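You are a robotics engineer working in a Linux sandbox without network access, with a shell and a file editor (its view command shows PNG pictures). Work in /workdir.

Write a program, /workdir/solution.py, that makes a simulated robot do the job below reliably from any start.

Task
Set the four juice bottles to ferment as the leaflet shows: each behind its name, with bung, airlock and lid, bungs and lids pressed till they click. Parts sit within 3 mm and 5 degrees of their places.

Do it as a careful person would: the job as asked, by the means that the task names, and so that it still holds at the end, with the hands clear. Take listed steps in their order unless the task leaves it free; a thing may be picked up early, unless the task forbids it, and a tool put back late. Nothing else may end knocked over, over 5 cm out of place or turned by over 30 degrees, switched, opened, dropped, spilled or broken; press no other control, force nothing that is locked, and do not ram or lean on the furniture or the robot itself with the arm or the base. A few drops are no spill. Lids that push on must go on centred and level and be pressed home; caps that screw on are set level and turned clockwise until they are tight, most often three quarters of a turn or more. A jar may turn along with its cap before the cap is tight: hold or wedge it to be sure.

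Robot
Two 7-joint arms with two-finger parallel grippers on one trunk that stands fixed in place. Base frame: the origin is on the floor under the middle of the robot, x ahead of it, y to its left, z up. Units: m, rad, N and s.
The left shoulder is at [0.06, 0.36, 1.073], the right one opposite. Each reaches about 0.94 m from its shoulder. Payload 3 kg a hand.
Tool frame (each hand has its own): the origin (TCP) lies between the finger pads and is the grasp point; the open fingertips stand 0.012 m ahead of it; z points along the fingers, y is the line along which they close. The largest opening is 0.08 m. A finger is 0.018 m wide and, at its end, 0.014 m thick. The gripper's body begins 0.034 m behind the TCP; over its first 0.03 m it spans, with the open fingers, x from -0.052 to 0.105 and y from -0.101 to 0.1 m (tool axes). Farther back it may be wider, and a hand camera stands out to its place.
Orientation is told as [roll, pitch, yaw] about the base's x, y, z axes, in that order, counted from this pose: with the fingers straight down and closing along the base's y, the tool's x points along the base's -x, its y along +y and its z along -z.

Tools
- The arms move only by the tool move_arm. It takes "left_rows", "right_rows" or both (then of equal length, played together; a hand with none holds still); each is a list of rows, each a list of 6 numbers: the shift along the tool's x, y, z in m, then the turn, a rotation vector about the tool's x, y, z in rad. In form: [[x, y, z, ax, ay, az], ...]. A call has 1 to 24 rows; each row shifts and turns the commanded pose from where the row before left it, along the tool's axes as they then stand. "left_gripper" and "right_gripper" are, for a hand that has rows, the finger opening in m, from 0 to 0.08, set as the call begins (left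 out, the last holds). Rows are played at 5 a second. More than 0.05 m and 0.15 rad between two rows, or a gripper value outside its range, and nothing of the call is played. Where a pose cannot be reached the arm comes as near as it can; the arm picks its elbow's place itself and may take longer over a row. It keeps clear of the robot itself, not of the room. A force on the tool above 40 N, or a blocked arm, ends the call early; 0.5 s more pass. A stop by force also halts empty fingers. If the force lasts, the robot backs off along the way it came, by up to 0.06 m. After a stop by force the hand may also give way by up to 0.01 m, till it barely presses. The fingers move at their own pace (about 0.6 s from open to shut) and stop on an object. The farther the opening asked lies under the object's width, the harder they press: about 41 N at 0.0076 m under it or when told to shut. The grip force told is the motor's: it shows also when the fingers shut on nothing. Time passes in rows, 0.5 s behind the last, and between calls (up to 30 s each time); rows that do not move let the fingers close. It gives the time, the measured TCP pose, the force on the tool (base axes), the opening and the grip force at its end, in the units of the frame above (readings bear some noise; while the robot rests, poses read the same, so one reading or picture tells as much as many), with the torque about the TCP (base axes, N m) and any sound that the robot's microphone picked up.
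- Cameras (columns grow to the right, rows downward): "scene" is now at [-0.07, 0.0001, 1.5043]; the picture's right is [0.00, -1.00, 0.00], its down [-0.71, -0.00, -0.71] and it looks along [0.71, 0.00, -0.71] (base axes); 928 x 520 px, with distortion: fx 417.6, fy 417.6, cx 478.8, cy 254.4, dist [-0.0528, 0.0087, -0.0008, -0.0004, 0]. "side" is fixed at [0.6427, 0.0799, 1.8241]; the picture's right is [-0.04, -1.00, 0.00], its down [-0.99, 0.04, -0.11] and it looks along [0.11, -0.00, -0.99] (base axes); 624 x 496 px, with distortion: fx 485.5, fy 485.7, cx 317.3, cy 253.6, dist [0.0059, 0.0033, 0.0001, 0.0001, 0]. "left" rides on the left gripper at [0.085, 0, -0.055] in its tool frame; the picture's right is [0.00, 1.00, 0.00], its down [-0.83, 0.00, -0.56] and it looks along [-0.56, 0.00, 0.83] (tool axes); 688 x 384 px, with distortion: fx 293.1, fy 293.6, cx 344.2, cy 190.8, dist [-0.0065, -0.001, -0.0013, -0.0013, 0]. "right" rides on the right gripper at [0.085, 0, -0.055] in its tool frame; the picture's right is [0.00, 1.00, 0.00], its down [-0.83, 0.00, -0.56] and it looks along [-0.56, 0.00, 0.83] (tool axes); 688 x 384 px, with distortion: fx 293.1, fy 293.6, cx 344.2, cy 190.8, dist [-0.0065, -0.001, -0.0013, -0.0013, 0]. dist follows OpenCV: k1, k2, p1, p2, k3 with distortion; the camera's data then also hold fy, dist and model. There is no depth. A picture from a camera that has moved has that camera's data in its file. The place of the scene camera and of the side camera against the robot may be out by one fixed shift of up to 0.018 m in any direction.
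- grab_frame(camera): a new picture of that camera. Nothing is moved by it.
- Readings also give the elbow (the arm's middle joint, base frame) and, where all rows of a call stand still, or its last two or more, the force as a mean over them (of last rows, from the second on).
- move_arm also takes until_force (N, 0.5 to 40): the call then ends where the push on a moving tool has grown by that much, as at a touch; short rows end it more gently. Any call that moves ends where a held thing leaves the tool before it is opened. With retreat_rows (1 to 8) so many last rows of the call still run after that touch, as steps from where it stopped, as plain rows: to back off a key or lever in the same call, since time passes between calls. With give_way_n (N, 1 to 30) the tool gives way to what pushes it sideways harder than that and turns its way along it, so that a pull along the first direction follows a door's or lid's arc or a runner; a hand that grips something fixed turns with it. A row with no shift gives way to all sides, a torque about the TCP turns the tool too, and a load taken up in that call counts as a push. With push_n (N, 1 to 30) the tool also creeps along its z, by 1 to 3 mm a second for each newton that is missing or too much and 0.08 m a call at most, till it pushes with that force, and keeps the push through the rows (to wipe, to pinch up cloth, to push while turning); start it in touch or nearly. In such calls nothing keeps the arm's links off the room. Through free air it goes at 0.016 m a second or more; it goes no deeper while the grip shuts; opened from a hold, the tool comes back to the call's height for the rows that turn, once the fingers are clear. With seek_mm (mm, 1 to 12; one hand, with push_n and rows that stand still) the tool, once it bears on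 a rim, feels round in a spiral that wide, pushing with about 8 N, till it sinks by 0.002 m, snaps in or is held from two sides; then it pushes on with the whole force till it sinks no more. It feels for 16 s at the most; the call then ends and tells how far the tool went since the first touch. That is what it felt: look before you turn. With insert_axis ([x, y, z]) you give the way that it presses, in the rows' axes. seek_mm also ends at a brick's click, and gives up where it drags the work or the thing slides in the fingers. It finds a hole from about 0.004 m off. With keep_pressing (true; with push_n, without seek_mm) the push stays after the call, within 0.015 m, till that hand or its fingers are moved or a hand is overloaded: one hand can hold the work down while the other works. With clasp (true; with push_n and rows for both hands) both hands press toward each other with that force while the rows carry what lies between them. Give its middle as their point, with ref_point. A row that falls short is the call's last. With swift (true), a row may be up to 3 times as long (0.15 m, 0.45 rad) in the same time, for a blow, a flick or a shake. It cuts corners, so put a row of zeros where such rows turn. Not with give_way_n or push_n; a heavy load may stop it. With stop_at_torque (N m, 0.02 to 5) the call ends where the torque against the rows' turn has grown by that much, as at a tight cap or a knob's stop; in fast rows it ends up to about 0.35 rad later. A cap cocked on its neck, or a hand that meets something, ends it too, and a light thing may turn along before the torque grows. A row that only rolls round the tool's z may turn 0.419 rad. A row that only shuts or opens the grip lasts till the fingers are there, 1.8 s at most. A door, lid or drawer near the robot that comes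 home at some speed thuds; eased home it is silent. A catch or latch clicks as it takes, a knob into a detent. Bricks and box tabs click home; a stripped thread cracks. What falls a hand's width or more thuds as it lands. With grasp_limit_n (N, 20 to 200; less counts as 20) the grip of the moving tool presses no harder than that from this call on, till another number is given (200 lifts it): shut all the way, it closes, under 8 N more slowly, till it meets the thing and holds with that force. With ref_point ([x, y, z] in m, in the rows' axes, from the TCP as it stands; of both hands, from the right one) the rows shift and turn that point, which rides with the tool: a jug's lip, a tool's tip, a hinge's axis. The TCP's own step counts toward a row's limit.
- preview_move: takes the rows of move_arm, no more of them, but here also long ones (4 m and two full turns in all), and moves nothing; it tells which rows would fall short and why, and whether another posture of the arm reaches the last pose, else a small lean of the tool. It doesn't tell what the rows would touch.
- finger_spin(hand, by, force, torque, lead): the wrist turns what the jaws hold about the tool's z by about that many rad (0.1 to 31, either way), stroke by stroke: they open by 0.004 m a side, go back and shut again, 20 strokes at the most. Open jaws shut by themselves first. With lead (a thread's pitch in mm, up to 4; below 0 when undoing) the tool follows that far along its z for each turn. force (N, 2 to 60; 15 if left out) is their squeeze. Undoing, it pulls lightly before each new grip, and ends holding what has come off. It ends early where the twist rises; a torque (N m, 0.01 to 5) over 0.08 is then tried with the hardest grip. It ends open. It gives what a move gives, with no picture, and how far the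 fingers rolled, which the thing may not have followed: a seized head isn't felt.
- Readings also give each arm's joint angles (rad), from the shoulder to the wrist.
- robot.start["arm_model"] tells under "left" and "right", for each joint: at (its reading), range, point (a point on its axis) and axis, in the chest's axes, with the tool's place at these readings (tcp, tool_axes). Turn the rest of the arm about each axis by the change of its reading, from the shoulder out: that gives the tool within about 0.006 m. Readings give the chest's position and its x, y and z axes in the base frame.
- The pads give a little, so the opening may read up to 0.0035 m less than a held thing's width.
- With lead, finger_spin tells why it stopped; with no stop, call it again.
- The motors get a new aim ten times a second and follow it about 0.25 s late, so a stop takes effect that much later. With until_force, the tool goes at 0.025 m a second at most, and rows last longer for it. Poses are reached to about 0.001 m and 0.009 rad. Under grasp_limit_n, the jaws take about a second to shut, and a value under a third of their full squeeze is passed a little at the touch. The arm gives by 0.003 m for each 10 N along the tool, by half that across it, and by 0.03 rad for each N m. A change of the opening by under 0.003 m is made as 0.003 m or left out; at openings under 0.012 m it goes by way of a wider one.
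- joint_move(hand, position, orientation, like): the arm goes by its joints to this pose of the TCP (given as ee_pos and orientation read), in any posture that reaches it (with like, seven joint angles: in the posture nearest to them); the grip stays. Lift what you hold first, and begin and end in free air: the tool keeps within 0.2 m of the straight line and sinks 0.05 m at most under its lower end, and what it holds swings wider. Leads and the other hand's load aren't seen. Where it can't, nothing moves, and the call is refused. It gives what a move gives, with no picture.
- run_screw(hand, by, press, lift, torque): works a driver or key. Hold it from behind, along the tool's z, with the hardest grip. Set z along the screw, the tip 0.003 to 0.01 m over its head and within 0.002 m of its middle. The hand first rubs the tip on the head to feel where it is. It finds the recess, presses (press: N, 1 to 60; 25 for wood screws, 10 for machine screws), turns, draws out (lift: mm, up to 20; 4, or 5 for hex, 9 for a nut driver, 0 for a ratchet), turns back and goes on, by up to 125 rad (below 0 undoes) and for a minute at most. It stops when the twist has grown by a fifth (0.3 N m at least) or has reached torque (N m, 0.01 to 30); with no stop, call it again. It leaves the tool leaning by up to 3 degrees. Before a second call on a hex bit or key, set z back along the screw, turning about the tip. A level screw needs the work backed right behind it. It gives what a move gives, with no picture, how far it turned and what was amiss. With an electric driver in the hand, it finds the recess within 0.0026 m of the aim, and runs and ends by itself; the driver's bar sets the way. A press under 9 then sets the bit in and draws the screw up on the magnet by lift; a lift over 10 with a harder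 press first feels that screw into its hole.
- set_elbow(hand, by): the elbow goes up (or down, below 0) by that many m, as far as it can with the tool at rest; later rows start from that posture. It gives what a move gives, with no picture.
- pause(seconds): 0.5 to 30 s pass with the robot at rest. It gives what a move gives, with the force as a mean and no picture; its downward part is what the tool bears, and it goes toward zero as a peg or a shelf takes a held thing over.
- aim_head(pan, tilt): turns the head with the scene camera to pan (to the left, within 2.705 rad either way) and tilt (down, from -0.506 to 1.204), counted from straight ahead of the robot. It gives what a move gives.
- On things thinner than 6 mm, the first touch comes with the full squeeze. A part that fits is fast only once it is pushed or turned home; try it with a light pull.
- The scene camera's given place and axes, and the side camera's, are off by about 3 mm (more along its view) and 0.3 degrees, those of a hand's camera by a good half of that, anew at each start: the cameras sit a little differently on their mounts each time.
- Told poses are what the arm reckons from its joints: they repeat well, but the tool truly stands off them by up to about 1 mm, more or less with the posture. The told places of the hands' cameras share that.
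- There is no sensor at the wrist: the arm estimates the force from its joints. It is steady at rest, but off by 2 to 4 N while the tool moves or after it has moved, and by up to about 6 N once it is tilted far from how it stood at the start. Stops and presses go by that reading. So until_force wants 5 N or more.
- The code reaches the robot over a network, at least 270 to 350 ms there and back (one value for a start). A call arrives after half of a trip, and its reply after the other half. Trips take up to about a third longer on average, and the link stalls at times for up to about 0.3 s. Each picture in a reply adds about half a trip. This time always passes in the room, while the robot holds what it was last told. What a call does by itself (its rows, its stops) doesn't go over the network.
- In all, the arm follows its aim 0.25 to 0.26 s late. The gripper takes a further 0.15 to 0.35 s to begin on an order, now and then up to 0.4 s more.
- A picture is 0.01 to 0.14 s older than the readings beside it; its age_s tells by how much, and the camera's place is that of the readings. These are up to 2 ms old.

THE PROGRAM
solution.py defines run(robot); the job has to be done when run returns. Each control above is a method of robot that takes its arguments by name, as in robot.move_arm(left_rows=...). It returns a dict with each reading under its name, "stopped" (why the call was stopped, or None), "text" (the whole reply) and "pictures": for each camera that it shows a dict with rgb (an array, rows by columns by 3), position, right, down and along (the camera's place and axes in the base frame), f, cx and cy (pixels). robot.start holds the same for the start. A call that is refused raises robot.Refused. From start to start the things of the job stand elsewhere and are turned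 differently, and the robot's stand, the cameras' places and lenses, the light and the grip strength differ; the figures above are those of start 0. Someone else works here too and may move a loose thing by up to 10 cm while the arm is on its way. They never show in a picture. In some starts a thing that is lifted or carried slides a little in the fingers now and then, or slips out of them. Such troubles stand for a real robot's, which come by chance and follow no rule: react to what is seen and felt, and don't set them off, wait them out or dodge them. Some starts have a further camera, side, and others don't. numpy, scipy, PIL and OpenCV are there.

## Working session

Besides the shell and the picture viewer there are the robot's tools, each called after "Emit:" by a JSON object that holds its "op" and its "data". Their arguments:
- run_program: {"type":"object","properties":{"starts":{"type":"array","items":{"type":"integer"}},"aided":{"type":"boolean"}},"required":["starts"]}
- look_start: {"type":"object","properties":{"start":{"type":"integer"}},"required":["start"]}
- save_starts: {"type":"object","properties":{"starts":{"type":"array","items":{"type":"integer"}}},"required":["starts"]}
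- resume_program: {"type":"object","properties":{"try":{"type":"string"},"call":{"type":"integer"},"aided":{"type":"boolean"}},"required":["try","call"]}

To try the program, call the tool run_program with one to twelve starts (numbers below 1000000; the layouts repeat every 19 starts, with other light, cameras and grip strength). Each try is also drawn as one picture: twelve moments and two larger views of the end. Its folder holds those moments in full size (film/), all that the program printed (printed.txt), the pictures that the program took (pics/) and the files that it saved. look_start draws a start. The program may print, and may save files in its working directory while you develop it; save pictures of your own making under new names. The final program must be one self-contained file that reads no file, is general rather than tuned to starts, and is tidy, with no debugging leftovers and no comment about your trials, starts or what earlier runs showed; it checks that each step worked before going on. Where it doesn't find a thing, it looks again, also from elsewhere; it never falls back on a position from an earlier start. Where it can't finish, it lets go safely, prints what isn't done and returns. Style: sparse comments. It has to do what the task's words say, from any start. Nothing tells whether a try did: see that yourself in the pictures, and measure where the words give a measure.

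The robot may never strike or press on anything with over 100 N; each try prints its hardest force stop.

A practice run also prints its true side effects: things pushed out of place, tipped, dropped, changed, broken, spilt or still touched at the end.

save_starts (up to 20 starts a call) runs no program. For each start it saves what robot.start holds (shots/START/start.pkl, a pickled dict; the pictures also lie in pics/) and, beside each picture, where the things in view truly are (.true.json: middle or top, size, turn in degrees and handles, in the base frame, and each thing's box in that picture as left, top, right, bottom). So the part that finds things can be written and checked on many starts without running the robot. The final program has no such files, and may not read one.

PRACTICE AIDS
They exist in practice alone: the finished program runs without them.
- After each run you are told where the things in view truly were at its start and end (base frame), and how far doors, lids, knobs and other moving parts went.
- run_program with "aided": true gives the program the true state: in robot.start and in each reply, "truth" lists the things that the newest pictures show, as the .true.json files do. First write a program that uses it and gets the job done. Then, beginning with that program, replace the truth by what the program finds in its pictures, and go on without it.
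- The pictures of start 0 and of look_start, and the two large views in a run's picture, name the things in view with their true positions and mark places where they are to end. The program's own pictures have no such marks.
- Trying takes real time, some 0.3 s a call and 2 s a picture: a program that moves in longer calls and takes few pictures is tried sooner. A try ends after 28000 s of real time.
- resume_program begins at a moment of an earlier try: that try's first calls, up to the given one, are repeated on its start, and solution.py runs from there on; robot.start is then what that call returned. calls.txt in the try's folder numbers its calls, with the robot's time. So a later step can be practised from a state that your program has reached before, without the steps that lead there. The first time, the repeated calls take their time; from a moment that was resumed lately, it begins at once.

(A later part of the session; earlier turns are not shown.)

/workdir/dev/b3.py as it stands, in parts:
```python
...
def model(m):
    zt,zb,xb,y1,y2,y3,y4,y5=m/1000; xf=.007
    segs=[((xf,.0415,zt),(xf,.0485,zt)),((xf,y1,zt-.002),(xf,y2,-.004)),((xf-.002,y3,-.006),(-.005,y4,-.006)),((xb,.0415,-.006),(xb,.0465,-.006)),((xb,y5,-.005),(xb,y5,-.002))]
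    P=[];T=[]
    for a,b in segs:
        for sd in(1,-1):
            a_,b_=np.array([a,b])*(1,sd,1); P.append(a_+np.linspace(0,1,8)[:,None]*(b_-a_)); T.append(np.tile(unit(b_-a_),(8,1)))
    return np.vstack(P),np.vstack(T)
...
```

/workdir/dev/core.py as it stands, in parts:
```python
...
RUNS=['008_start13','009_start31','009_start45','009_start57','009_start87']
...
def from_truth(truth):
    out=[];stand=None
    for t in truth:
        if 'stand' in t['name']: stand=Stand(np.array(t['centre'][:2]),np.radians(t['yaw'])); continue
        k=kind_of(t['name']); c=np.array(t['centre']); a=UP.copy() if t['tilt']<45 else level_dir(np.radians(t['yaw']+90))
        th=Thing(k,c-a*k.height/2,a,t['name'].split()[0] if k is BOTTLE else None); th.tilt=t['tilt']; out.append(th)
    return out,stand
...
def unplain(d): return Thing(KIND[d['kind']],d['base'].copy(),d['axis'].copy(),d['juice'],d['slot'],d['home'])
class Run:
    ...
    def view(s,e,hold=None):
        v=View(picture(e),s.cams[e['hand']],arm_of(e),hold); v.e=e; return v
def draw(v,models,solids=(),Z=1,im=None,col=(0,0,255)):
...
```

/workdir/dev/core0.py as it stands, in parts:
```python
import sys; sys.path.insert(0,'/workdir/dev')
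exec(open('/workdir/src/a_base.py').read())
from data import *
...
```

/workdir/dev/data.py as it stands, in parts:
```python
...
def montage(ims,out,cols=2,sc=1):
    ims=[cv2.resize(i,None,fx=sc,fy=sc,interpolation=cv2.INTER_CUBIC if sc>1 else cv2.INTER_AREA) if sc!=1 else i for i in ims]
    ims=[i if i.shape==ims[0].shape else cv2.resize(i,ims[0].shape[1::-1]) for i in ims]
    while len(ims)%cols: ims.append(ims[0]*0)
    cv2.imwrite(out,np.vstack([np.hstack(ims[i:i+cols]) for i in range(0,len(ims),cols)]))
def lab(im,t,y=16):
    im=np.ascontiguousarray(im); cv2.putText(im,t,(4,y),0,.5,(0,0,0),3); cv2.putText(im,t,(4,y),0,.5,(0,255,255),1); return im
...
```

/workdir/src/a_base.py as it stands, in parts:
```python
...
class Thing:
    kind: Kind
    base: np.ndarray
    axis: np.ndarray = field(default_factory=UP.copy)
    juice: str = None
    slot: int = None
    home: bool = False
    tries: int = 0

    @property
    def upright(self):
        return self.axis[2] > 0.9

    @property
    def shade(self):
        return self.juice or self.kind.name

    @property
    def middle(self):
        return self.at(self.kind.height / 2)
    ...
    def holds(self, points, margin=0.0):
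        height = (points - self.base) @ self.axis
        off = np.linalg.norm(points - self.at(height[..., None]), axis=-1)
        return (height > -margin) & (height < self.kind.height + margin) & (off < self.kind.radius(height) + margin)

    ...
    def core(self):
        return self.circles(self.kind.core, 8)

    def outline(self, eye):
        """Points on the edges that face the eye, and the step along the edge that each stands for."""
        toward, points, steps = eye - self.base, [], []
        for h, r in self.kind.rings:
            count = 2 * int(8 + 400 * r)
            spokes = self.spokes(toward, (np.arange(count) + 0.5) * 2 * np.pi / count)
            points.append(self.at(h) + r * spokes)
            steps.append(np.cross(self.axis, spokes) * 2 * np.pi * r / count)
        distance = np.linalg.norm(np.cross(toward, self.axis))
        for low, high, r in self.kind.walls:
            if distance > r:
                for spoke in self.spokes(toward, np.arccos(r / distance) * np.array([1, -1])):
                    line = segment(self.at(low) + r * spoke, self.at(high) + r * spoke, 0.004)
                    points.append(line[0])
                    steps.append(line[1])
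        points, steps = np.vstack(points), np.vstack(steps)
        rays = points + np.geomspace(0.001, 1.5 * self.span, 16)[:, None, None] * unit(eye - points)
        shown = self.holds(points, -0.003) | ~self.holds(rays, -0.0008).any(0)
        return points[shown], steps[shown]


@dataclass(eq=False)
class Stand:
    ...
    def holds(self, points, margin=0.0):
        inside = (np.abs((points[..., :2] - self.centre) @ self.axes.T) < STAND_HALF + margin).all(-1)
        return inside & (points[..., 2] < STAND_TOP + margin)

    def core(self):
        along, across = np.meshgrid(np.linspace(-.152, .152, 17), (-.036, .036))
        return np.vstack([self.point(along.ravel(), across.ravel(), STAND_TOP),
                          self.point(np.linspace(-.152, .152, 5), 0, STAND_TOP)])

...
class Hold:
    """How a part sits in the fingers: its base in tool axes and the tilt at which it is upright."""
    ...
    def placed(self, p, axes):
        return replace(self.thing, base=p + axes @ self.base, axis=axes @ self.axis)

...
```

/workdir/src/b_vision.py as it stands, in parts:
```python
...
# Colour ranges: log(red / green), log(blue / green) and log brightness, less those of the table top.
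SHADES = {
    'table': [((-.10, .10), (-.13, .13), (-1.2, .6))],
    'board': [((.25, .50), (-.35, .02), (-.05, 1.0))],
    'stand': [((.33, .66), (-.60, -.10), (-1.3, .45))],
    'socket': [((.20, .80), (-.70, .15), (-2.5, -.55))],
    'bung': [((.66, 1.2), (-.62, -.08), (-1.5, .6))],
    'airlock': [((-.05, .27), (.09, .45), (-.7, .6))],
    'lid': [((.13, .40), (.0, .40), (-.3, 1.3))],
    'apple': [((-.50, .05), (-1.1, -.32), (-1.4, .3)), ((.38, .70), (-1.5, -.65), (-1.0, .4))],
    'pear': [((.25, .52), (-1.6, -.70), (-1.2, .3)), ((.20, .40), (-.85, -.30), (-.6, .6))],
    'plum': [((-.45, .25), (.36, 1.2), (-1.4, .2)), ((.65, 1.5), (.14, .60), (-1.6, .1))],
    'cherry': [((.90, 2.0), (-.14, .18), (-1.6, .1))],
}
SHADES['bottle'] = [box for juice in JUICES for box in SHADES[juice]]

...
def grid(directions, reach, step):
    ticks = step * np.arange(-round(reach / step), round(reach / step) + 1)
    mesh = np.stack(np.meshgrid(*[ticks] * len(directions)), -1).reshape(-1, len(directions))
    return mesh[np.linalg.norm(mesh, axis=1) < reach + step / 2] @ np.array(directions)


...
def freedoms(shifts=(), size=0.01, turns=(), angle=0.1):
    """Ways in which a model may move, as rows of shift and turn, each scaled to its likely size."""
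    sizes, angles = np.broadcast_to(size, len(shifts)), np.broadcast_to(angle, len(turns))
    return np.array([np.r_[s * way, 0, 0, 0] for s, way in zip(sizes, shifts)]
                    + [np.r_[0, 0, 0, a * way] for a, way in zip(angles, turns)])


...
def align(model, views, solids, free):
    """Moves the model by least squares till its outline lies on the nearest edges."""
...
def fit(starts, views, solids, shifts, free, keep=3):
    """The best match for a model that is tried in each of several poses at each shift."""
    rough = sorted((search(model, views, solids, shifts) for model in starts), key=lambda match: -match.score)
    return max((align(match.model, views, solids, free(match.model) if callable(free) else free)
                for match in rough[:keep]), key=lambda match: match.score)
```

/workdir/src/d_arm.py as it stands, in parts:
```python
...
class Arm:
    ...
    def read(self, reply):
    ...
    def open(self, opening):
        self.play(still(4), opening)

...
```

View /workdir/dev/a.png

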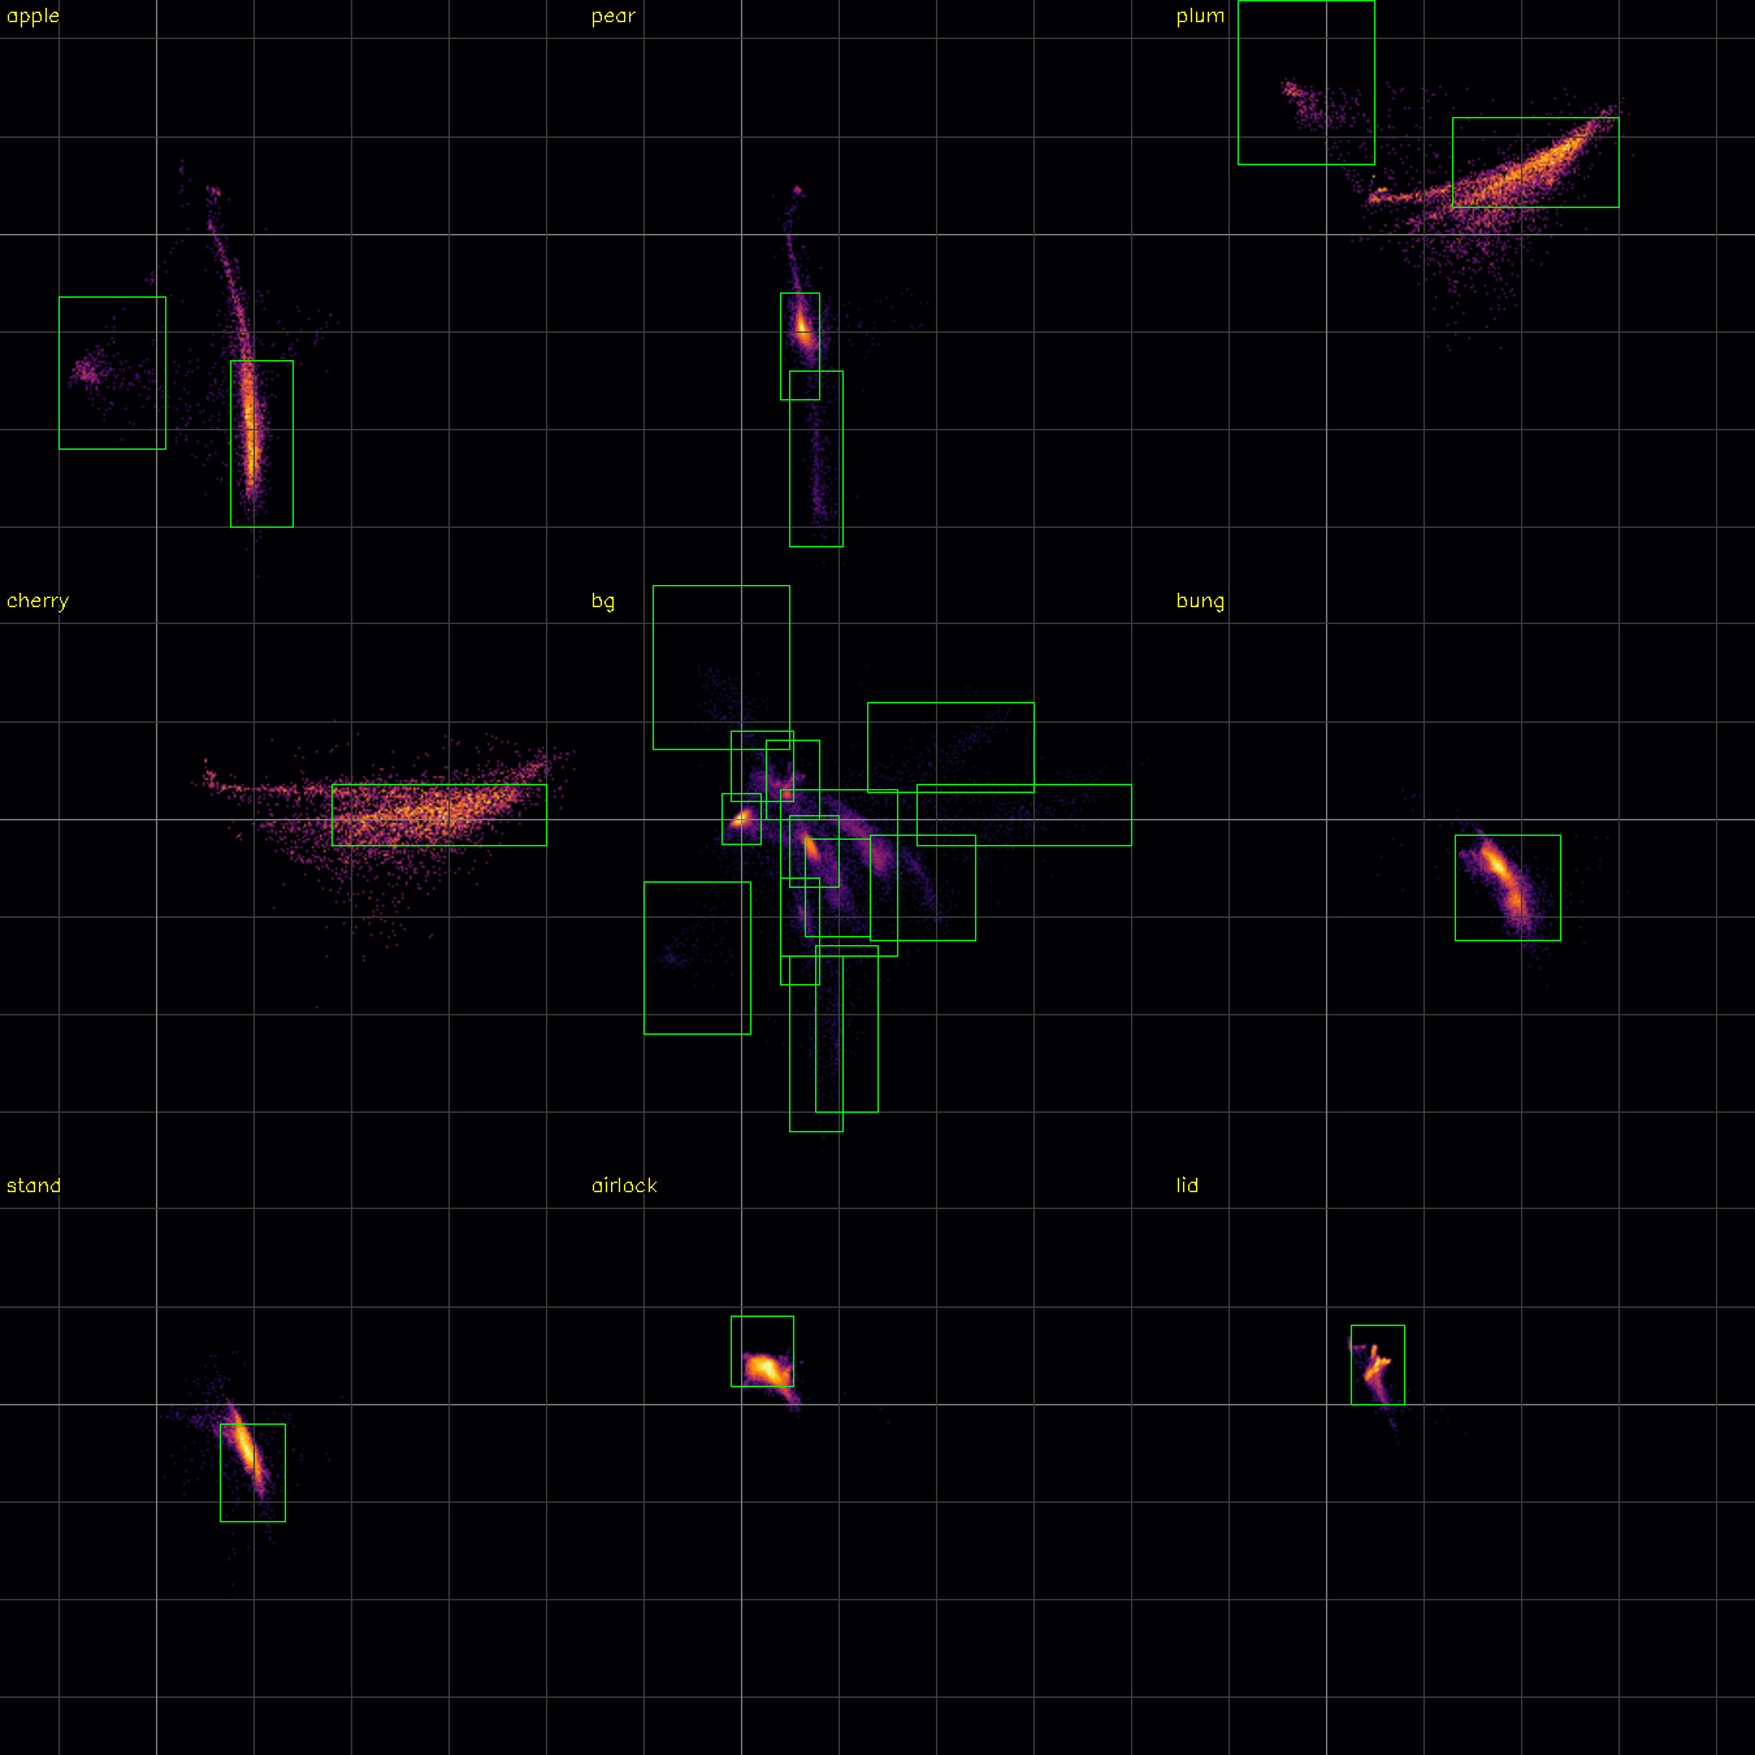

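```bash
cd /workdir; python3 - <<'E'
s=open('src/b_vision.py').read()
a,b=s.index("SHADES = {"),s.index("SHADES['bottle']")
s=s[:a]+'''SHADES = {
    'table': [((-.10, .12), (-.15, .15), (-1.2, .6))],
    'board': [((.25, .50), (-.35, .04), (-.05, 1.0))],
    'stand': [((.30, .66), (-.62, -.02), (-1.3, .45))],
    'socket': [((.20, .80), (-.70, .15), (-2.5, -.55))],
    'bung': [((.68, 1.2), (-.66, -.03), (-1.5, .6))],
    'airlock': [((-.03, .28), (.06, .36), (-.6, .6))],
    'lid': [((.08, .42), (-.02, .45), (-.3, 1.3))],
    'apple': [((-.55, .05), (-1.1, -.32), (-1.4, .3)), ((.38, .65), (-1.6, -.50), (-1.2, .4))],
    'pear': [((.25, .52), (-1.7, -.70), (-1.2, .3)), ((.20, .41), (-.85, -.28), (-.8, .6))],
    'plum': [((-.45, .25), (.38, 1.2), (-1.4, .2)), ((.55, 1.6), (.08, .80), (-1.7, .1))],
    'cherry': [((.90, 2.3), (-.16, .33), (-1.7, .1))],
}
'''+s[b:]
open('src/b_vision.py','w').write(s)
E
cat > dev/t4.py <<'E'
exec(open('/workdir/dev/core.py').read())
rng=np.random.default_rng(0); R={}; bad=[]
for run in RUNS:
    r=Run(run)
    for e in r.G:
        if e['tag'] not in('lifted','hover','over'): continue
        th=unplain(e['thing']); hold=Hold(th,*e['hold']); h=hold.placed(e['p'],e['axes']); v=r.view(e)
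        y=e['axes'][:,1]; x=np.cross(y,h.axis)
        m=fit([h],[v],[],grid([x,h.axis],.004,.0005),freedoms([x,y,h.axis],(.003,.001,.005),[y],.05))
        g=m.model; d=1000*(g.base-h.base); d=np.array([d@x,d@y,d@h.axis]); pitch=np.degrees(np.cross(h.axis,g.axis)@y)
        T,_=from_truth(e['reply']['truth']); tr=min([t for t in T if t.kind is th.kind],key=lambda t:np.linalg.norm(t.middle-h.middle),default=None)
        dt=1000*(tr.middle-h.middle) if tr else np.zeros(3); dt=np.array([dt@x,dt@y,dt@h.axis])
        if np.linalg.norm(dt)>15: dt*=0
        R.setdefault((th.kind.name,e['tag']),[]).append([*d,pitch,m.edge,m.fill,m.shown,*dt])
        if np.linalg.norm(d)>2 or m.edge<.25:
            print(run,e['n'],e['tag'],th.kind.name,d,'pitch %.1f edge %.2f fill %.2f'%(pitch,m.edge,m.fill),'truth',dt,'tilt %.0f'%np.degrees(hold.tilt),e['width'])
            bad.append(lab(draw(v,[g],im=draw(v,[h],Z=2,col=(0,255,0)),Z=2)[250:,430:950],f'{run} {e["n"]}'))
for k,a in sorted(R.items()):
    a=np.array(a); print('%-8s %-6s'%k,len(a),'med',np.median(a[:,:4],0),'sd',a[:,:4].std(0),'edge %.2f/%.2f fill %.2f/%.2f shown %.2f'%(a[:,4].min(),np.median(a[:,4]),a[:,5].min(),np.median(a[:,5]),a[:,6].min()),'truth',np.median(a[:,7:],0),a[:,7:].std(0))
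if bad: montage(bad[::max(1,len(bad)//16)][:16],'/workdir/dev/a.png',4,.9)
E
python3 dev/t4.py
```

```text
008_start13 47 lifted bottle [-1.8  -0.45 -1.52] pitch 0.5 edge 0.54 fill 1.00 truth [-0.4   0.04 -0.3 ] tilt 10 0.0297
008_start13 49 hover bottle [-1.81 -0.33 -1.66] pitch 0.5 edge 0.49 fill 0.99 truth [-0.69 -0.1  -0.6 ] tilt 10 0.0297
008_start13 51 over bottle [-2.07 -0.29 -1.58] pitch 0.7 edge 0.46 fill 1.00 truth [-1.28 -0.11 -0.6 ] tilt 10 0.0297
008_start13 106 lifted bung [ 0.59  0.04 -2.64] pitch 0.4 edge 0.38 fill 1.00 truth [-1.05  0.72 -0.6 ] tilt -10 0.024
008_start13 109 hover bung [ 0.66  0.17 -2.66] pitch 0.1 edge 0.39 fill 1.00 truth [-1.72 -0.71  0.11] tilt -10 0.024
008_start13 130 lifted bung [ 0.67  0.09 -1.96] pitch 0.1 edge 0.43 fill 1.00 truth [-0.35  0.03 -0.  ] tilt -0 0.0251
008_start13 132 hover bung [ 0.79  0.33 -2.11] pitch 0.3 edge 0.37 fill 1.00 truth [-0.44  0.06 -0.1 ] tilt -0 0.0251
008_start13 153 lifted bung [ 2.    0.14 -2.94] pitch -0.4 edge 0.44 fill 0.93 truth [ 0.28  0.4  -0.3 ] tilt -10 0.0251
008_start13 155 hover bung [ 2.11  0.01 -3.08] pitch -0.3 edge 0.47 fill 0.77 truth [-0.39  0.89 -0.3 ] tilt -10 0.0251
008_start13 201 lifted airlock [ 4.1  -0.07  0.17] pitch -1.2 edge 0.37 fill 1.00 truth [ 0.26 -0.67 -1.05] tilt 40 0.0289
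008_start13 241 hover airlock [-0.45 -0.01 -1.3 ] pitch 0.6 edge 0.24 fill 1.00 truth [-0.35  0.38  0.8 ] tilt -0 0.03
008_start13 258 lifted airlock [-0.9   0.04 -2.03] pitch 1.6 edge 0.39 fill 1.00 truth [-0.7   0.21 -0.1 ] tilt -10 0.03
008_start13 260 hover airlock [-0.25  0.08 -2.37] pitch 1.4 edge 0.32 fill 1.00 truth [-0.61  0.21  0.1 ] tilt -10 0.03
008_start13 262 over airlock [-0.16  0.15 -2.58] pitch 1.6 edge 0.39 fill 1.00 truth [-0.78  0.5   0.1 ] tilt -10 0.03
008_start13 277 lifted lid [ 0.72 -0.02 -3.33] pitch -3.0 edge 0.65 fill 1.00 truth [-0.13  0.   -0.4 ] tilt -10 0.0359
008_start13 303 hover lid [ 1.91 -0.03 -3.44] pitch -3.1 edge 0.52 fill 1.00 truth [ 0.  0. -0.] tilt -0 0.0359
008_start13 305 over lid [ 1.88  0.04 -3.48] pitch -3.0 edge 0.59 fill 1.00 truth [ 0.  0. -0.] tilt -0 0.0359
008_start13 326 hover lid [ 1.51 -0.   -2.92] pitch -2.9 edge 0.55 fill 1.00 truth [-0.04  0.39  0.2 ] tilt -0 0.0359
008_start13 328 over lid [ 1.13 -0.02 -2.72] pitch -2.6 edge 0.60 fill 1.00 truth [-0.47  0.66  0.2 ] tilt -0 0.0359
008_start13 346 lifted lid [ 0.71 -0.02 -3.21] pitch -2.6 edge 0.68 fill 0.94 truth [ 0.03  0.18 -0.7 ] tilt -10 0.0359
008_start13 348 hover lid [ 0.8  -0.02 -3.19] pitch -2.8 edge 0.58 fill 1.00 truth [-0.62 -0.3   0.1 ] tilt -10 0.0359
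008_start13 350 over lid [ 0.74 -0.05 -3.13] pitch -2.8 edge 0.65 fill 1.00 truth [-0.61  0.01 -0.4 ] tilt -10 0.0359
009_start31 101 lifted bung [ 1.66 -0.03 -2.51] pitch -0.5 edge 0.41 fill 1.00 truth [ 0.61  1.2  -0.1 ] tilt -30 0.0241
009_start31 103 hover bung [ 3.16  0.03 -4.47] pitch -2.0 edge 0.31 fill 1.00 truth [-0.01  0.77 -0.1 ] tilt -30 0.0241
009_start31 147 lifted bung [ 2.61  0.09 -0.56] pitch -0.1 edge 0.45 fill 1.00 truth [-0.52 -0.06  0.4 ] tilt -0 0.0241
009_start31 149 hover bung [ 2.41  0.46 -0.19] pitch -0.2 edge 0.36 fill 0.82 truth [ 1.21  0.24 -0.1 ] tilt -0 0.0241
009_start31 212 lifted airlock [ 2.86  0.22 -0.23] pitch -1.8 edge 0.40 fill 1.00 truth [ 0.11 -0.61 -0.4 ] tilt 20 0.0296
009_start31 216 over airlock [ 2.02  0.21 -0.69] pitch -0.1 edge 0.47 fill 1.00 truth [ 1.29 -0.14  0.3 ] tilt 20 0.0296
009_start31 251 lifted airlock [0.64 0.42 2.3 ] pitch 1.8 edge 0.12 fill 0.51 truth [ 0. -0. -0.] tilt 20 0.0282
009_start31 283 over airlock [ 2.06 -0.06  0.39] pitch -1.3 edge 0.33 fill 1.00 truth [-0.1  -0.83 -0.7 ] tilt 20 0.0299
009_start31 297 lifted airlock [2.84 0.06 1.25] pitch -0.7 edge 0.53 fill 1.00 truth [0.09 0.51 0.42] tilt 45 0.0286
009_start31 321 hover lid [-0.03 -0.03 -2.  ] pitch -2.4 edge 0.51 fill 1.00 truth [-0.74  1.2   0.1 ] tilt -30 0.036
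009_start31 323 over lid [ 0.04  0.19 -2.38] pitch -2.4 edge 0.52 fill 1.00 truth [-0.41  0.73  0.2 ] tilt -30 0.036
009_start31 367 hover lid [ 2.45  0.03 -1.87] pitch -2.9 edge 0.61 fill 1.00 truth [ 0.38 -0.83 -0.6 ] tilt -0 0.0357
009_start31 369 over lid [ 2.34 -0.01 -1.78] pitch -3.0 edge 0.57 fill 1.00 truth [-0.09 -0.45 -1.  ] tilt -0 0.0357
009_start45 107 lifted bung [ 1.72  0.02 -2.74] pitch -0.7 edge 0.42 fill 1.00 truth [ 0.64 -0.13 -0.4 ] tilt -30 0.023
009_start45 109 hover bung [ 1.27 -0.23 -1.95] pitch -0.5 edge 0.39 fill 1.00 truth [ 0.23 -0.6   0.3 ] tilt -30 0.023
009_start45 154 hover bung [ 3.06 -0.03 -1.24] pitch -0.1 edge 0.37 fill 0.91 truth [0.05 0.38 0.5 ] tilt -0 0.0237
009_start45 217 lifted airlock [-0.1   0.15 -2.  ] pitch 1.5 edge 0.40 fill 1.00 truth [-0.36 -0.2  -0.7 ] tilt -20 0.0298
009_start45 285 over lid [ 0.71  0.   -2.38] pitch -2.5 edge 0.65 fill 1.00 truth [-0.36 -0.7  -0.3 ] tilt -30 0.0358
009_start45 304 lifted lid [ 0.73 -0.03 -2.07] pitch -2.4 edge 0.63 fill 1.00 truth [-0.48 -0.76 -0.1 ] tilt -20 0.0358
009_start45 306 hover lid [ 0.63 -0.01 -1.91] pitch -2.4 edge 0.69 fill 1.00 truth [-0.3   0.34  0.1 ] tilt -20 0.0358
009_start45 308 over lid [ 0.76 -0.05 -2.21] pitch -2.4 edge 0.63 fill 1.00 truth [-0.79  0.17 -0.5 ] tilt -20 0.0358
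009_start45 326 lifted lid [ 2.42  0.01 -2.08] pitch -2.4 edge 0.64 fill 1.00 truth [ 0.11 -0.14 -0.7 ] tilt -0 0.0358
009_start57 130 hover bung [ 1.16 -0.1  -2.04] pitch 0.7 edge 0.38 fill 1.00 truth [ 0.03 -0.13  0.2 ] tilt -20 0.025
009_start57 218 lifted airlock [ 6.25 -0.02 -0.65] pitch -2.7 edge 0.35 fill 1.00 truth [-0.07  0.35 -0.94] tilt 40 0.0291
009_start57 223 over airlock [ 1.58 -0.25 -1.51] pitch -1.2 edge 0.39 fill 1.00 truth [ 0.73 -0.1  -0.62] tilt 40 0.0291
009_start57 260 over airlock [ 2.    0.   -0.11] pitch -1.1 edge 0.35 fill 1.00 truth [-0.53  0.58  0.1 ] tilt 10 0.0299
009_start57 277 hover airlock [ 0.8   0.09 -2.92] pitch 1.5 edge 0.35 fill 1.00 truth [-0.71  0.47 -0.1 ] tilt -10 0.0299
009_start57 279 over airlock [-0.63 -0.03 -1.93] pitch 1.6 edge 0.39 fill 1.00 truth [-1.17 -0.06  0.1 ] tilt -10 0.0299
009_start57 315 lifted lid [-2.32 -0.41  0.38] pitch 0.2 edge 0.66 fill 0.67 truth [ 0.06  0.54 -0.6 ] tilt 30 0.0355
009_start57 317 hover lid [-2.42 -0.23  0.37] pitch 0.1 edge 0.58 fill 1.00 truth [-0.3   0.66 -0.8 ] tilt 30 0.0355
009_start57 319 over lid [-2.75  0.36  0.4 ] pitch 0.2 edge 0.53 fill 1.00 truth [-0.21 -0.2  -0.8 ] tilt 30 0.0355
009_start57 339 lifted lid [ 0.89 -0.05 -2.81] pitch -3.2 edge 0.61 fill 0.93 truth [ 0.04 -0.44 -0.1 ] tilt -20 0.0357
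009_start57 383 lifted lid [-0.67 -0.03 -2.5 ] pitch -2.6 edge 0.66 fill 1.00 truth [ 0. -0.  0.] tilt -20 0.0357
009_start57 385 hover lid [-0.52 -0.05 -2.69] pitch -2.7 edge 0.73 fill 1.00 truth [ 0. -0. -0.] tilt -20 0.0357
009_start57 387 over lid [-0.61 -0.04 -2.52] pitch -2.7 edge 0.68 fill 1.00 truth [ 0. -0. -0.] tilt -20 0.0357
009_start87 146 lifted bung [-0.06  0.06 -2.56] pitch 0.1 edge 0.36 fill 1.00 truth [-0.51 -0.83 -0.1 ] tilt -30 0.0231
009_start87 148 hover bung [ 1.23 -0.23 -3.8 ] pitch -1.5 edge 0.30 fill 1.00 truth [-1.29 -0.55  0.3 ] tilt -30 0.0231
009_start87 170 lifted bung [ 2.13  0.12 -2.58] pitch -0.8 edge 0.31 fill 1.00 truth [-0.17  0.11  0.2 ] tilt -10 0.0231
009_start87 172 hover bung [ 1.73  0.25 -2.21] pitch -0.6 edge 0.30 fill 1.00 truth [ 0.07 -0.66 -0.1 ] tilt -10 0.0231
009_start87 196 lifted airlock [ 2.13  0.36 -0.48] pitch -0.4 edge 0.44 fill 1.00 truth [-0.3   0.26  0.5 ] tilt 20 0.03
009_start87 200 over airlock [ 2.36  0.25 -0.35] pitch -1.0 edge 0.41 fill 1.00 truth [-0.31  0.29 -0.2 ] tilt 20 0.03
009_start87 217 hover airlock [ 1.94 -0.03 -0.7 ] pitch -1.1 edge 0.33 fill 1.00 truth [ 0.03 -0.08 -0.3 ] tilt 10 0.0294
009_start87 219 over airlock [ 2.01  0.1  -0.95] pitch -0.9 edge 0.29 fill 1.00 truth [0.37 0.94 0.29] tilt 10 0.0294
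009_start87 259 hover airlock [-0.3  -0.3  -2.65] pitch 1.6 edge 0.40 fill 1.00 truth [-1.06 -0.67 -0.3 ] tilt -20 0.0294
009_start87 261 over airlock [-0.37 -0.22 -2.24] pitch 1.4 edge 0.41 fill 0.98 truth [ 0.05 -0.27  0.2 ] tilt -20 0.0294
009_start87 278 hover airlock [-0.49  0.13 -2.02] pitch 1.4 edge 0.34 fill 0.99 truth [-1.62  0.26  0.41] tilt -10 0.0294
009_start87 280 over airlock [-0.45  0.14 -1.99] pitch 1.4 edge 0.35 fill 1.00 truth [-1.44  0.51  0.11] tilt -10 0.0294
009_start87 299 hover lid [-2.05  0.43  0.83] pitch 0.9 edge 0.58 fill 0.96 truth [ 0.5   0.56 -0.5 ] tilt 20 0.0353
009_start87 301 over lid [-1.96  0.55  0.83] pitch 0.9 edge 0.60 fill 0.87 truth [ 0.54 -0.23 -0.6 ] tilt 20 0.0353
009_start87 319 lifted lid [ 0.27  0.14 -2.34] pitch -2.8 edge 0.57 fill 1.00 truth [-0.19  0.55  0.  ] tilt -30 0.036
009_start87 324 over lid [ 0.21  0.13 -2.18] pitch -2.6 edge 0.54 fill 1.00 truth [-0.86 -0.9  -0.2 ] tilt -30 0.036
009_start87 343 lifted lid [ 1.91  0.04 -3.15] pitch -2.6 edge 0.59 fill 1.00 truth [ 0.66  0.82 -0.71] tilt -20 0.0356
009_start87 346 hover lid [ 0.91  0.   -1.84] pitch 2.7 edge 0.59 fill 1.00 truth [ 0.41 -0.1  -0.49] tilt -20 0.0356
009_start87 348 over lid [ 1.82  0.05 -3.03] pitch -2.4 edge 0.61 fill 1.00 truth [ 0.62 -0.09 -0.5 ] tilt -20 0.0356
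009_start87 368 lifted lid [-3.14  0.06 -0.3 ] pitch 1.8 edge 0.61 fill 1.00 truth [-0.  0.  0.] tilt 10 0.036
airlock  hover  21 med [ 0.44  0.07 -0.7   0.67] sd [0.86 0.13 1.04 0.96] edge 0.24/0.35 fill 0.99/1.00 shown 0.60 truth [-0.2  0.1 -0.1] [0.72 0.39 0.41]
airlock  lifted 23 med [ 0.32  0.05 -0.65  0.56] sd [1.73 0.13 1.12 1.14] edge 0.12/0.40 fill 0.51/1.00 shown 0.60 truth [-0.03 -0.11 -0.  ] [0.4  0.35 0.4 ]
airlock  over   21 med [ 0.12  0.06 -0.82  0.53] sd [1.04 0.14 0.97 1.07] edge 0.29/0.39 fill 0.98/1.00 shown 0.59 truth [-0.39 -0.06  0.1 ] [0.68 0.45 0.43]
bottle   hover  20 med [ 0.35  0.07 -0.26 -0.16] sd [0.81 0.2  0.42 0.25] edge 0.38/0.48 fill 0.41/0.84 shown 0.82 truth [0.   0.11 0.  ] [0.65 0.52 0.33]
bottle   lifted 20 med [ 0.37  0.07 -0.25 -0.11] sd [0.78 0.25 0.38 0.2 ] edge 0.45/0.54 fill 0.40/0.73 shown 0.81 truth [0.11 0.06 0.  ] [0.45 0.34 0.38]
bottle   over   20 med [ 0.36  0.07 -0.22 -0.12] sd [0.8  0.19 0.41 0.25] edge 0.34/0.47 fill 0.42/0.88 shown 0.81 truth [-0.03  0.01  0.  ] [0.63 0.44 0.42]
bung     hover  20 med [ 1.03  0.1  -0.6   0.08] sd [1.04 0.42 1.4  0.8 ] edge 0.30/0.37 fill 0.77/1.00 shown 0.57 truth [ 0.01 -0.09  0.1 ] [0.65 0.5  0.27]
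bung     lifted 20 med [ 0.71  0.05 -0.65  0.12] sd [0.85 0.24 1.06 0.6 ] edge 0.31/0.41 fill 0.79/1.00 shown 0.57 truth [ 0.17 -0.03  0.15] [0.54 0.59 0.28]
bung     over   20 med [-0.47  0.02  0.26  0.06] sd [0.61 0.05 0.65 0.34] edge 0.45/0.58 fill 0.77/1.00 shown 0.66 truth [ 0.01 -0.03  0.05] [0.7  0.45 0.31]
lid      hover  17 med [-0.03 -0.01 -1.82 -2.38] sd [1.29 0.13 1.2  2.45] edge 0.51/0.59 fill 0.66/1.00 shown 0.54 truth [-0.28  0.1  -0.1 ] [0.51 0.54 0.34]
lid      lifted 18 med [ 0.11  0.01 -1.68 -2.5 ] sd [1.46 0.14 1.36 2.19] edge 0.53/0.61 fill 0.67/1.00 shown 0.52 truth [ 0.    0.   -0.35] [0.29 0.45 0.35]
lid      over   17 med [ 0.21  0.02 -2.18 -2.41] sd [1.35 0.15 1.24 2.23] edge 0.52/0.60 fill 0.56/1.00 shown 0.54 truth [-0.36  0.   -0.4 ] [0.55 0.46 0.36]
```

View /workdir/dev/a.png

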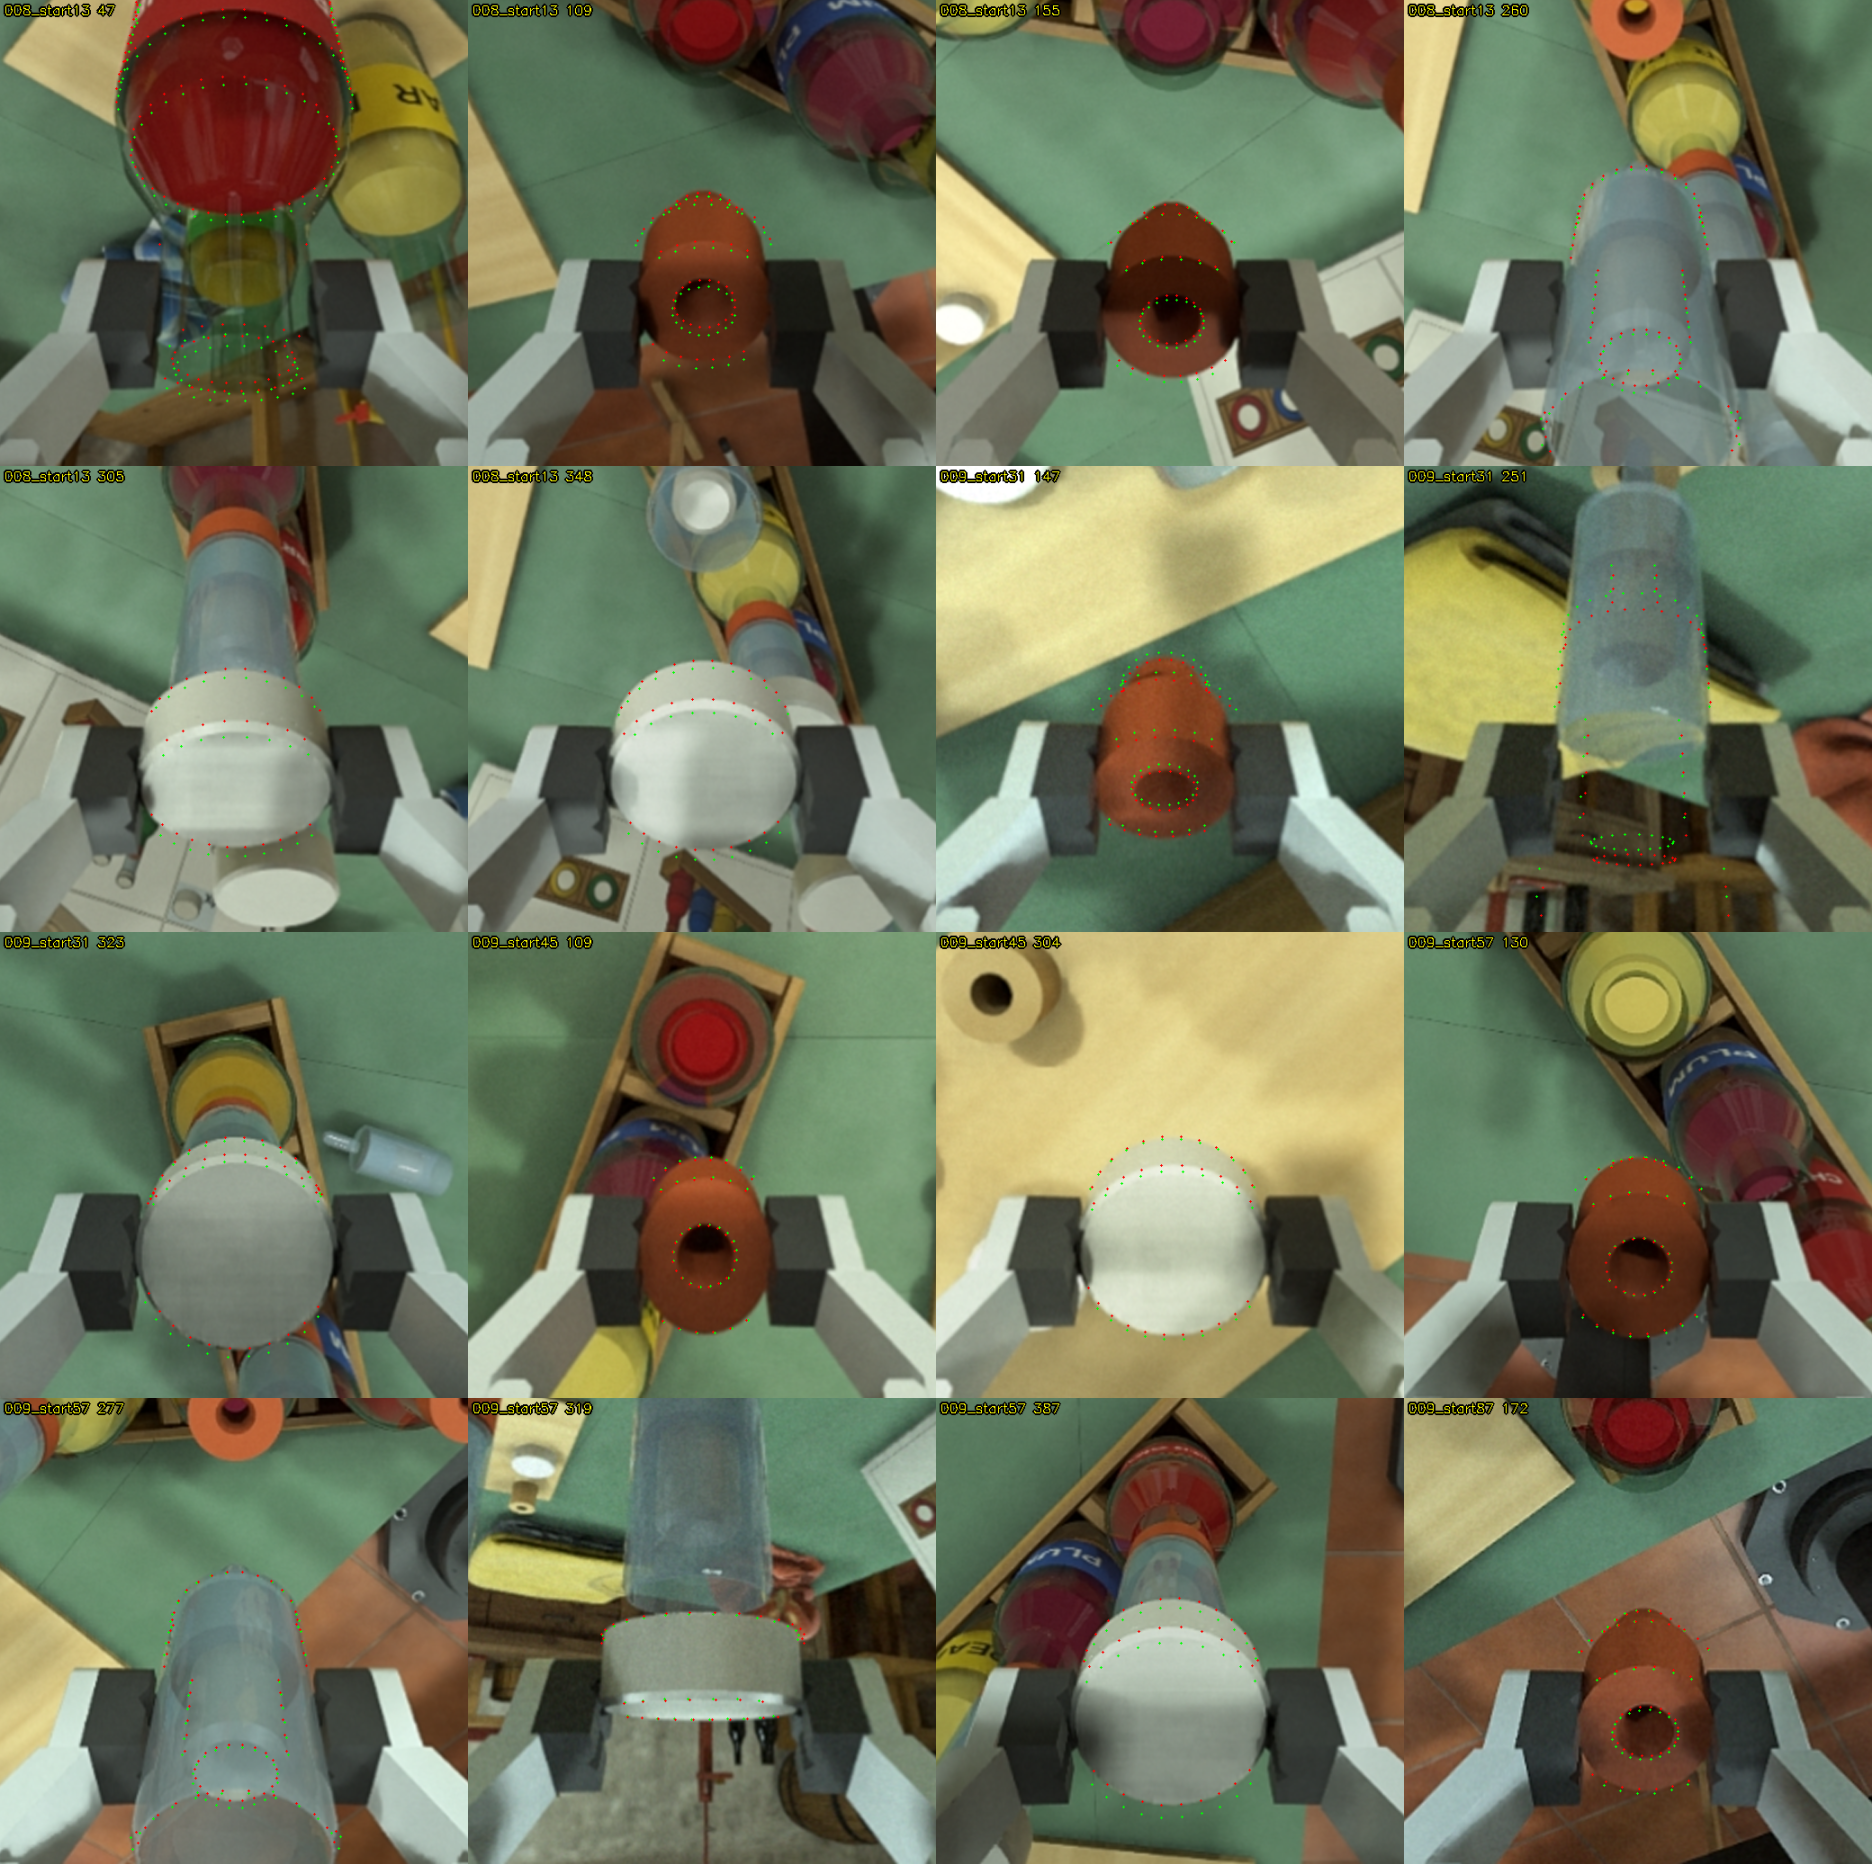

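```bash
cd /workdir; python3 - <<'E'
s=open('src/a_base.py').read()
s=s.replace('''    tries: int = 0

    @property
    def upright''','''    tries: int = 0
    pinch: np.ndarray = None   # how a soft part is flattened between the fingers

    @property
    def upright''')
s=s.replace('''        shown = self.holds(points, -0.003) | ~self.holds(rays, -0.0008).any(0)
''','''        shown = self.holds(points, -0.003) | ~self.holds(rays, -0.0008).any(0)
        if self.pinch is not None:
            points, steps = self.base + (points - self.base) @ self.pinch, steps @ self.pinch
''')
open('src/a_base.py','w').write(s)
E
cat > dev/t5.py <<'E'
exec(open('/workdir/dev/core.py').read())
# squash factors of the held bung
for run in RUNS:
    r=Run(run)
    for e in r.G:
        if e['tag'] not in('lifted','over') or e['thing']['kind']!='bung': continue
        th=unplain(e['thing']); hold=Hold(th,*e['hold']); h=hold.placed(e['p'],e['axes']); v=r.view(e)
        y=e['axes'][:,1]; x=np.cross(y,h.axis); best=[]
        for sy in np.arange(.7,1.03,.025):
            for sx in (.95,1,1.05,1.1):
                g=replace(h,pinch=np.eye(3)+(sy-1)*np.outer(y,y)+(sx-1)*np.outer(x,x))
                m=align(g,[v],[],freedoms([x,y,h.axis],.0003)); best.append((m.edge,sy,sx,1000*(m.model.base-h.base)@np.array([x,y,h.axis]).T))
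        b=max(best,key=lambda b:b[0]); print(run,e['n'],e['tag'],'w/30 %.2f'%(e['width']/.03),'edge %.2f sy %.3f sx %.2f'%b[:3],b[3])
E
python3 dev/t5.py
```

```text
008_start13 106 lifted w/30 0.80 edge 0.52 sy 0.850 sx 1.00 [-0.87 -0.05 -0.72]
008_start13 111 over w/30 0.94 edge 0.48 sy 1.000 sx 1.00 [-0.91 -0.04 -0.77]
008_start13 130 lifted w/30 0.84 edge 0.58 sy 0.875 sx 1.00 [-0.67 -0.03 -0.81]
008_start13 134 over w/30 0.97 edge 0.56 sy 1.025 sx 1.00 [-0.67  0.01 -0.81]
008_start13 153 lifted w/30 0.84 edge 0.58 sy 0.850 sx 1.00 [-0.43  0.02 -0.47]
008_start13 157 over w/30 0.97 edge 0.62 sy 1.000 sx 1.00 [-0.44  0.08 -0.45]
008_start13 177 lifted w/30 0.84 edge 0.62 sy 0.850 sx 1.00 [-0.09 -0.06 -0.1 ]
008_start13 181 over w/30 0.96 edge 0.50 sy 1.000 sx 1.00 [-0.37 -0.05 -0.12]
009_start31 101 lifted w/30 0.80 edge 0.63 sy 0.850 sx 1.00 [ 0.21  0.   -0.01]
009_start31 105 over w/30 0.95 edge 0.49 sy 1.000 sx 1.00 [0.15 0.05 0.06]
009_start31 125 lifted w/30 0.80 edge 0.66 sy 0.850 sx 1.00 [0.9  0.08 0.6 ]
009_start31 129 over w/30 0.94 edge 0.47 sy 1.025 sx 1.00 [ 0.89 -0.    0.59]
009_start31 147 lifted w/30 0.80 edge 0.61 sy 0.875 sx 1.00 [ 0.6  -0.01  0.71]
009_start31 151 over w/30 0.94 edge 0.56 sy 1.000 sx 1.00 [ 0.63 -0.02  0.8 ]
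009_start31 170 lifted w/30 0.78 edge 0.60 sy 0.850 sx 1.00 [ 0.83 -0.06  0.53]
009_start31 175 over w/30 0.93 edge 0.52 sy 1.025 sx 1.00 [0.72 0.05 0.55]
009_start45 107 lifted w/30 0.77 edge 0.65 sy 0.825 sx 1.00 [0.11 0.04 0.09]
009_start45 111 over w/30 0.93 edge 0.57 sy 1.025 sx 1.00 [0.05 0.01 0.06]
009_start45 130 lifted w/30 0.78 edge 0.57 sy 0.825 sx 1.00 [-0.08  0.05  0.07]
009_start45 134 over w/30 0.94 edge 0.55 sy 1.000 sx 1.00 [-0.13  0.    0.07]
009_start45 152 lifted w/30 0.80 edge 0.61 sy 0.850 sx 1.00 [0.3  0.05 0.41]
009_start45 156 over w/30 0.93 edge 0.60 sy 1.000 sx 1.00 [0.14 0.03 0.16]
009_start45 174 lifted w/30 0.80 edge 0.69 sy 0.825 sx 1.00 [0.08 0.01 0.38]
009_start45 178 over w/30 0.97 edge 0.55 sy 1.000 sx 1.05 [0.29 0.01 0.41]
009_start57 102 lifted w/30 0.83 edge 0.51 sy 0.875 sx 1.00 [-0.17  0.12 -0.05]
009_start57 107 over w/30 0.98 edge 0.49 sy 1.025 sx 1.00 [-0.23  0.03 -0.01]
009_start57 128 lifted w/30 0.83 edge 0.55 sy 0.850 sx 1.00 [0.1  0.04 0.12]
009_start57 132 over w/30 0.98 edge 0.54 sy 1.000 sx 1.00 [0.1 0.  0.1]
009_start57 150 lifted w/30 0.83 edge 0.66 sy 0.850 sx 1.00 [-0.29 -0.03 -0.29]
009_start57 154 over w/30 0.97 edge 0.61 sy 1.025 sx 1.00 [-0.22 -0.01 -0.31]
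009_start57 173 lifted w/30 0.81 edge 0.70 sy 0.850 sx 1.05 [-0.2  -0.06 -0.3 ]
009_start57 177 over w/30 0.95 edge 0.60 sy 1.000 sx 1.05 [-0.17 -0.03 -0.25]
009_start87 102 lifted w/30 0.77 edge 0.61 sy 0.800 sx 1.00 [0.08 0.07 0.41]
009_start87 106 over w/30 0.94 edge 0.63 sy 1.000 sx 1.00 [0.18 0.06 0.39]
009_start87 124 lifted w/30 0.79 edge 0.54 sy 0.825 sx 1.00 [-0.02  0.    0.02]
009_start87 128 over w/30 0.97 edge 0.65 sy 1.025 sx 1.00 [ 0.03 -0.01  0.02]
009_start87 146 lifted w/30 0.77 edge 0.64 sy 0.825 sx 1.00 [-0.9   0.02 -0.44]
009_start87 150 over w/30 0.94 edge 0.40 sy 1.000 sx 1.00 [-0.95  0.   -0.45]
009_start87 170 lifted w/30 0.77 edge 0.53 sy 0.825 sx 1.00 [-0.34 -0.01 -0.35]
009_start87 174 over w/30 0.94 edge 0.54 sy 1.025 sx 1.00 [-0.32  0.05 -0.34]
```

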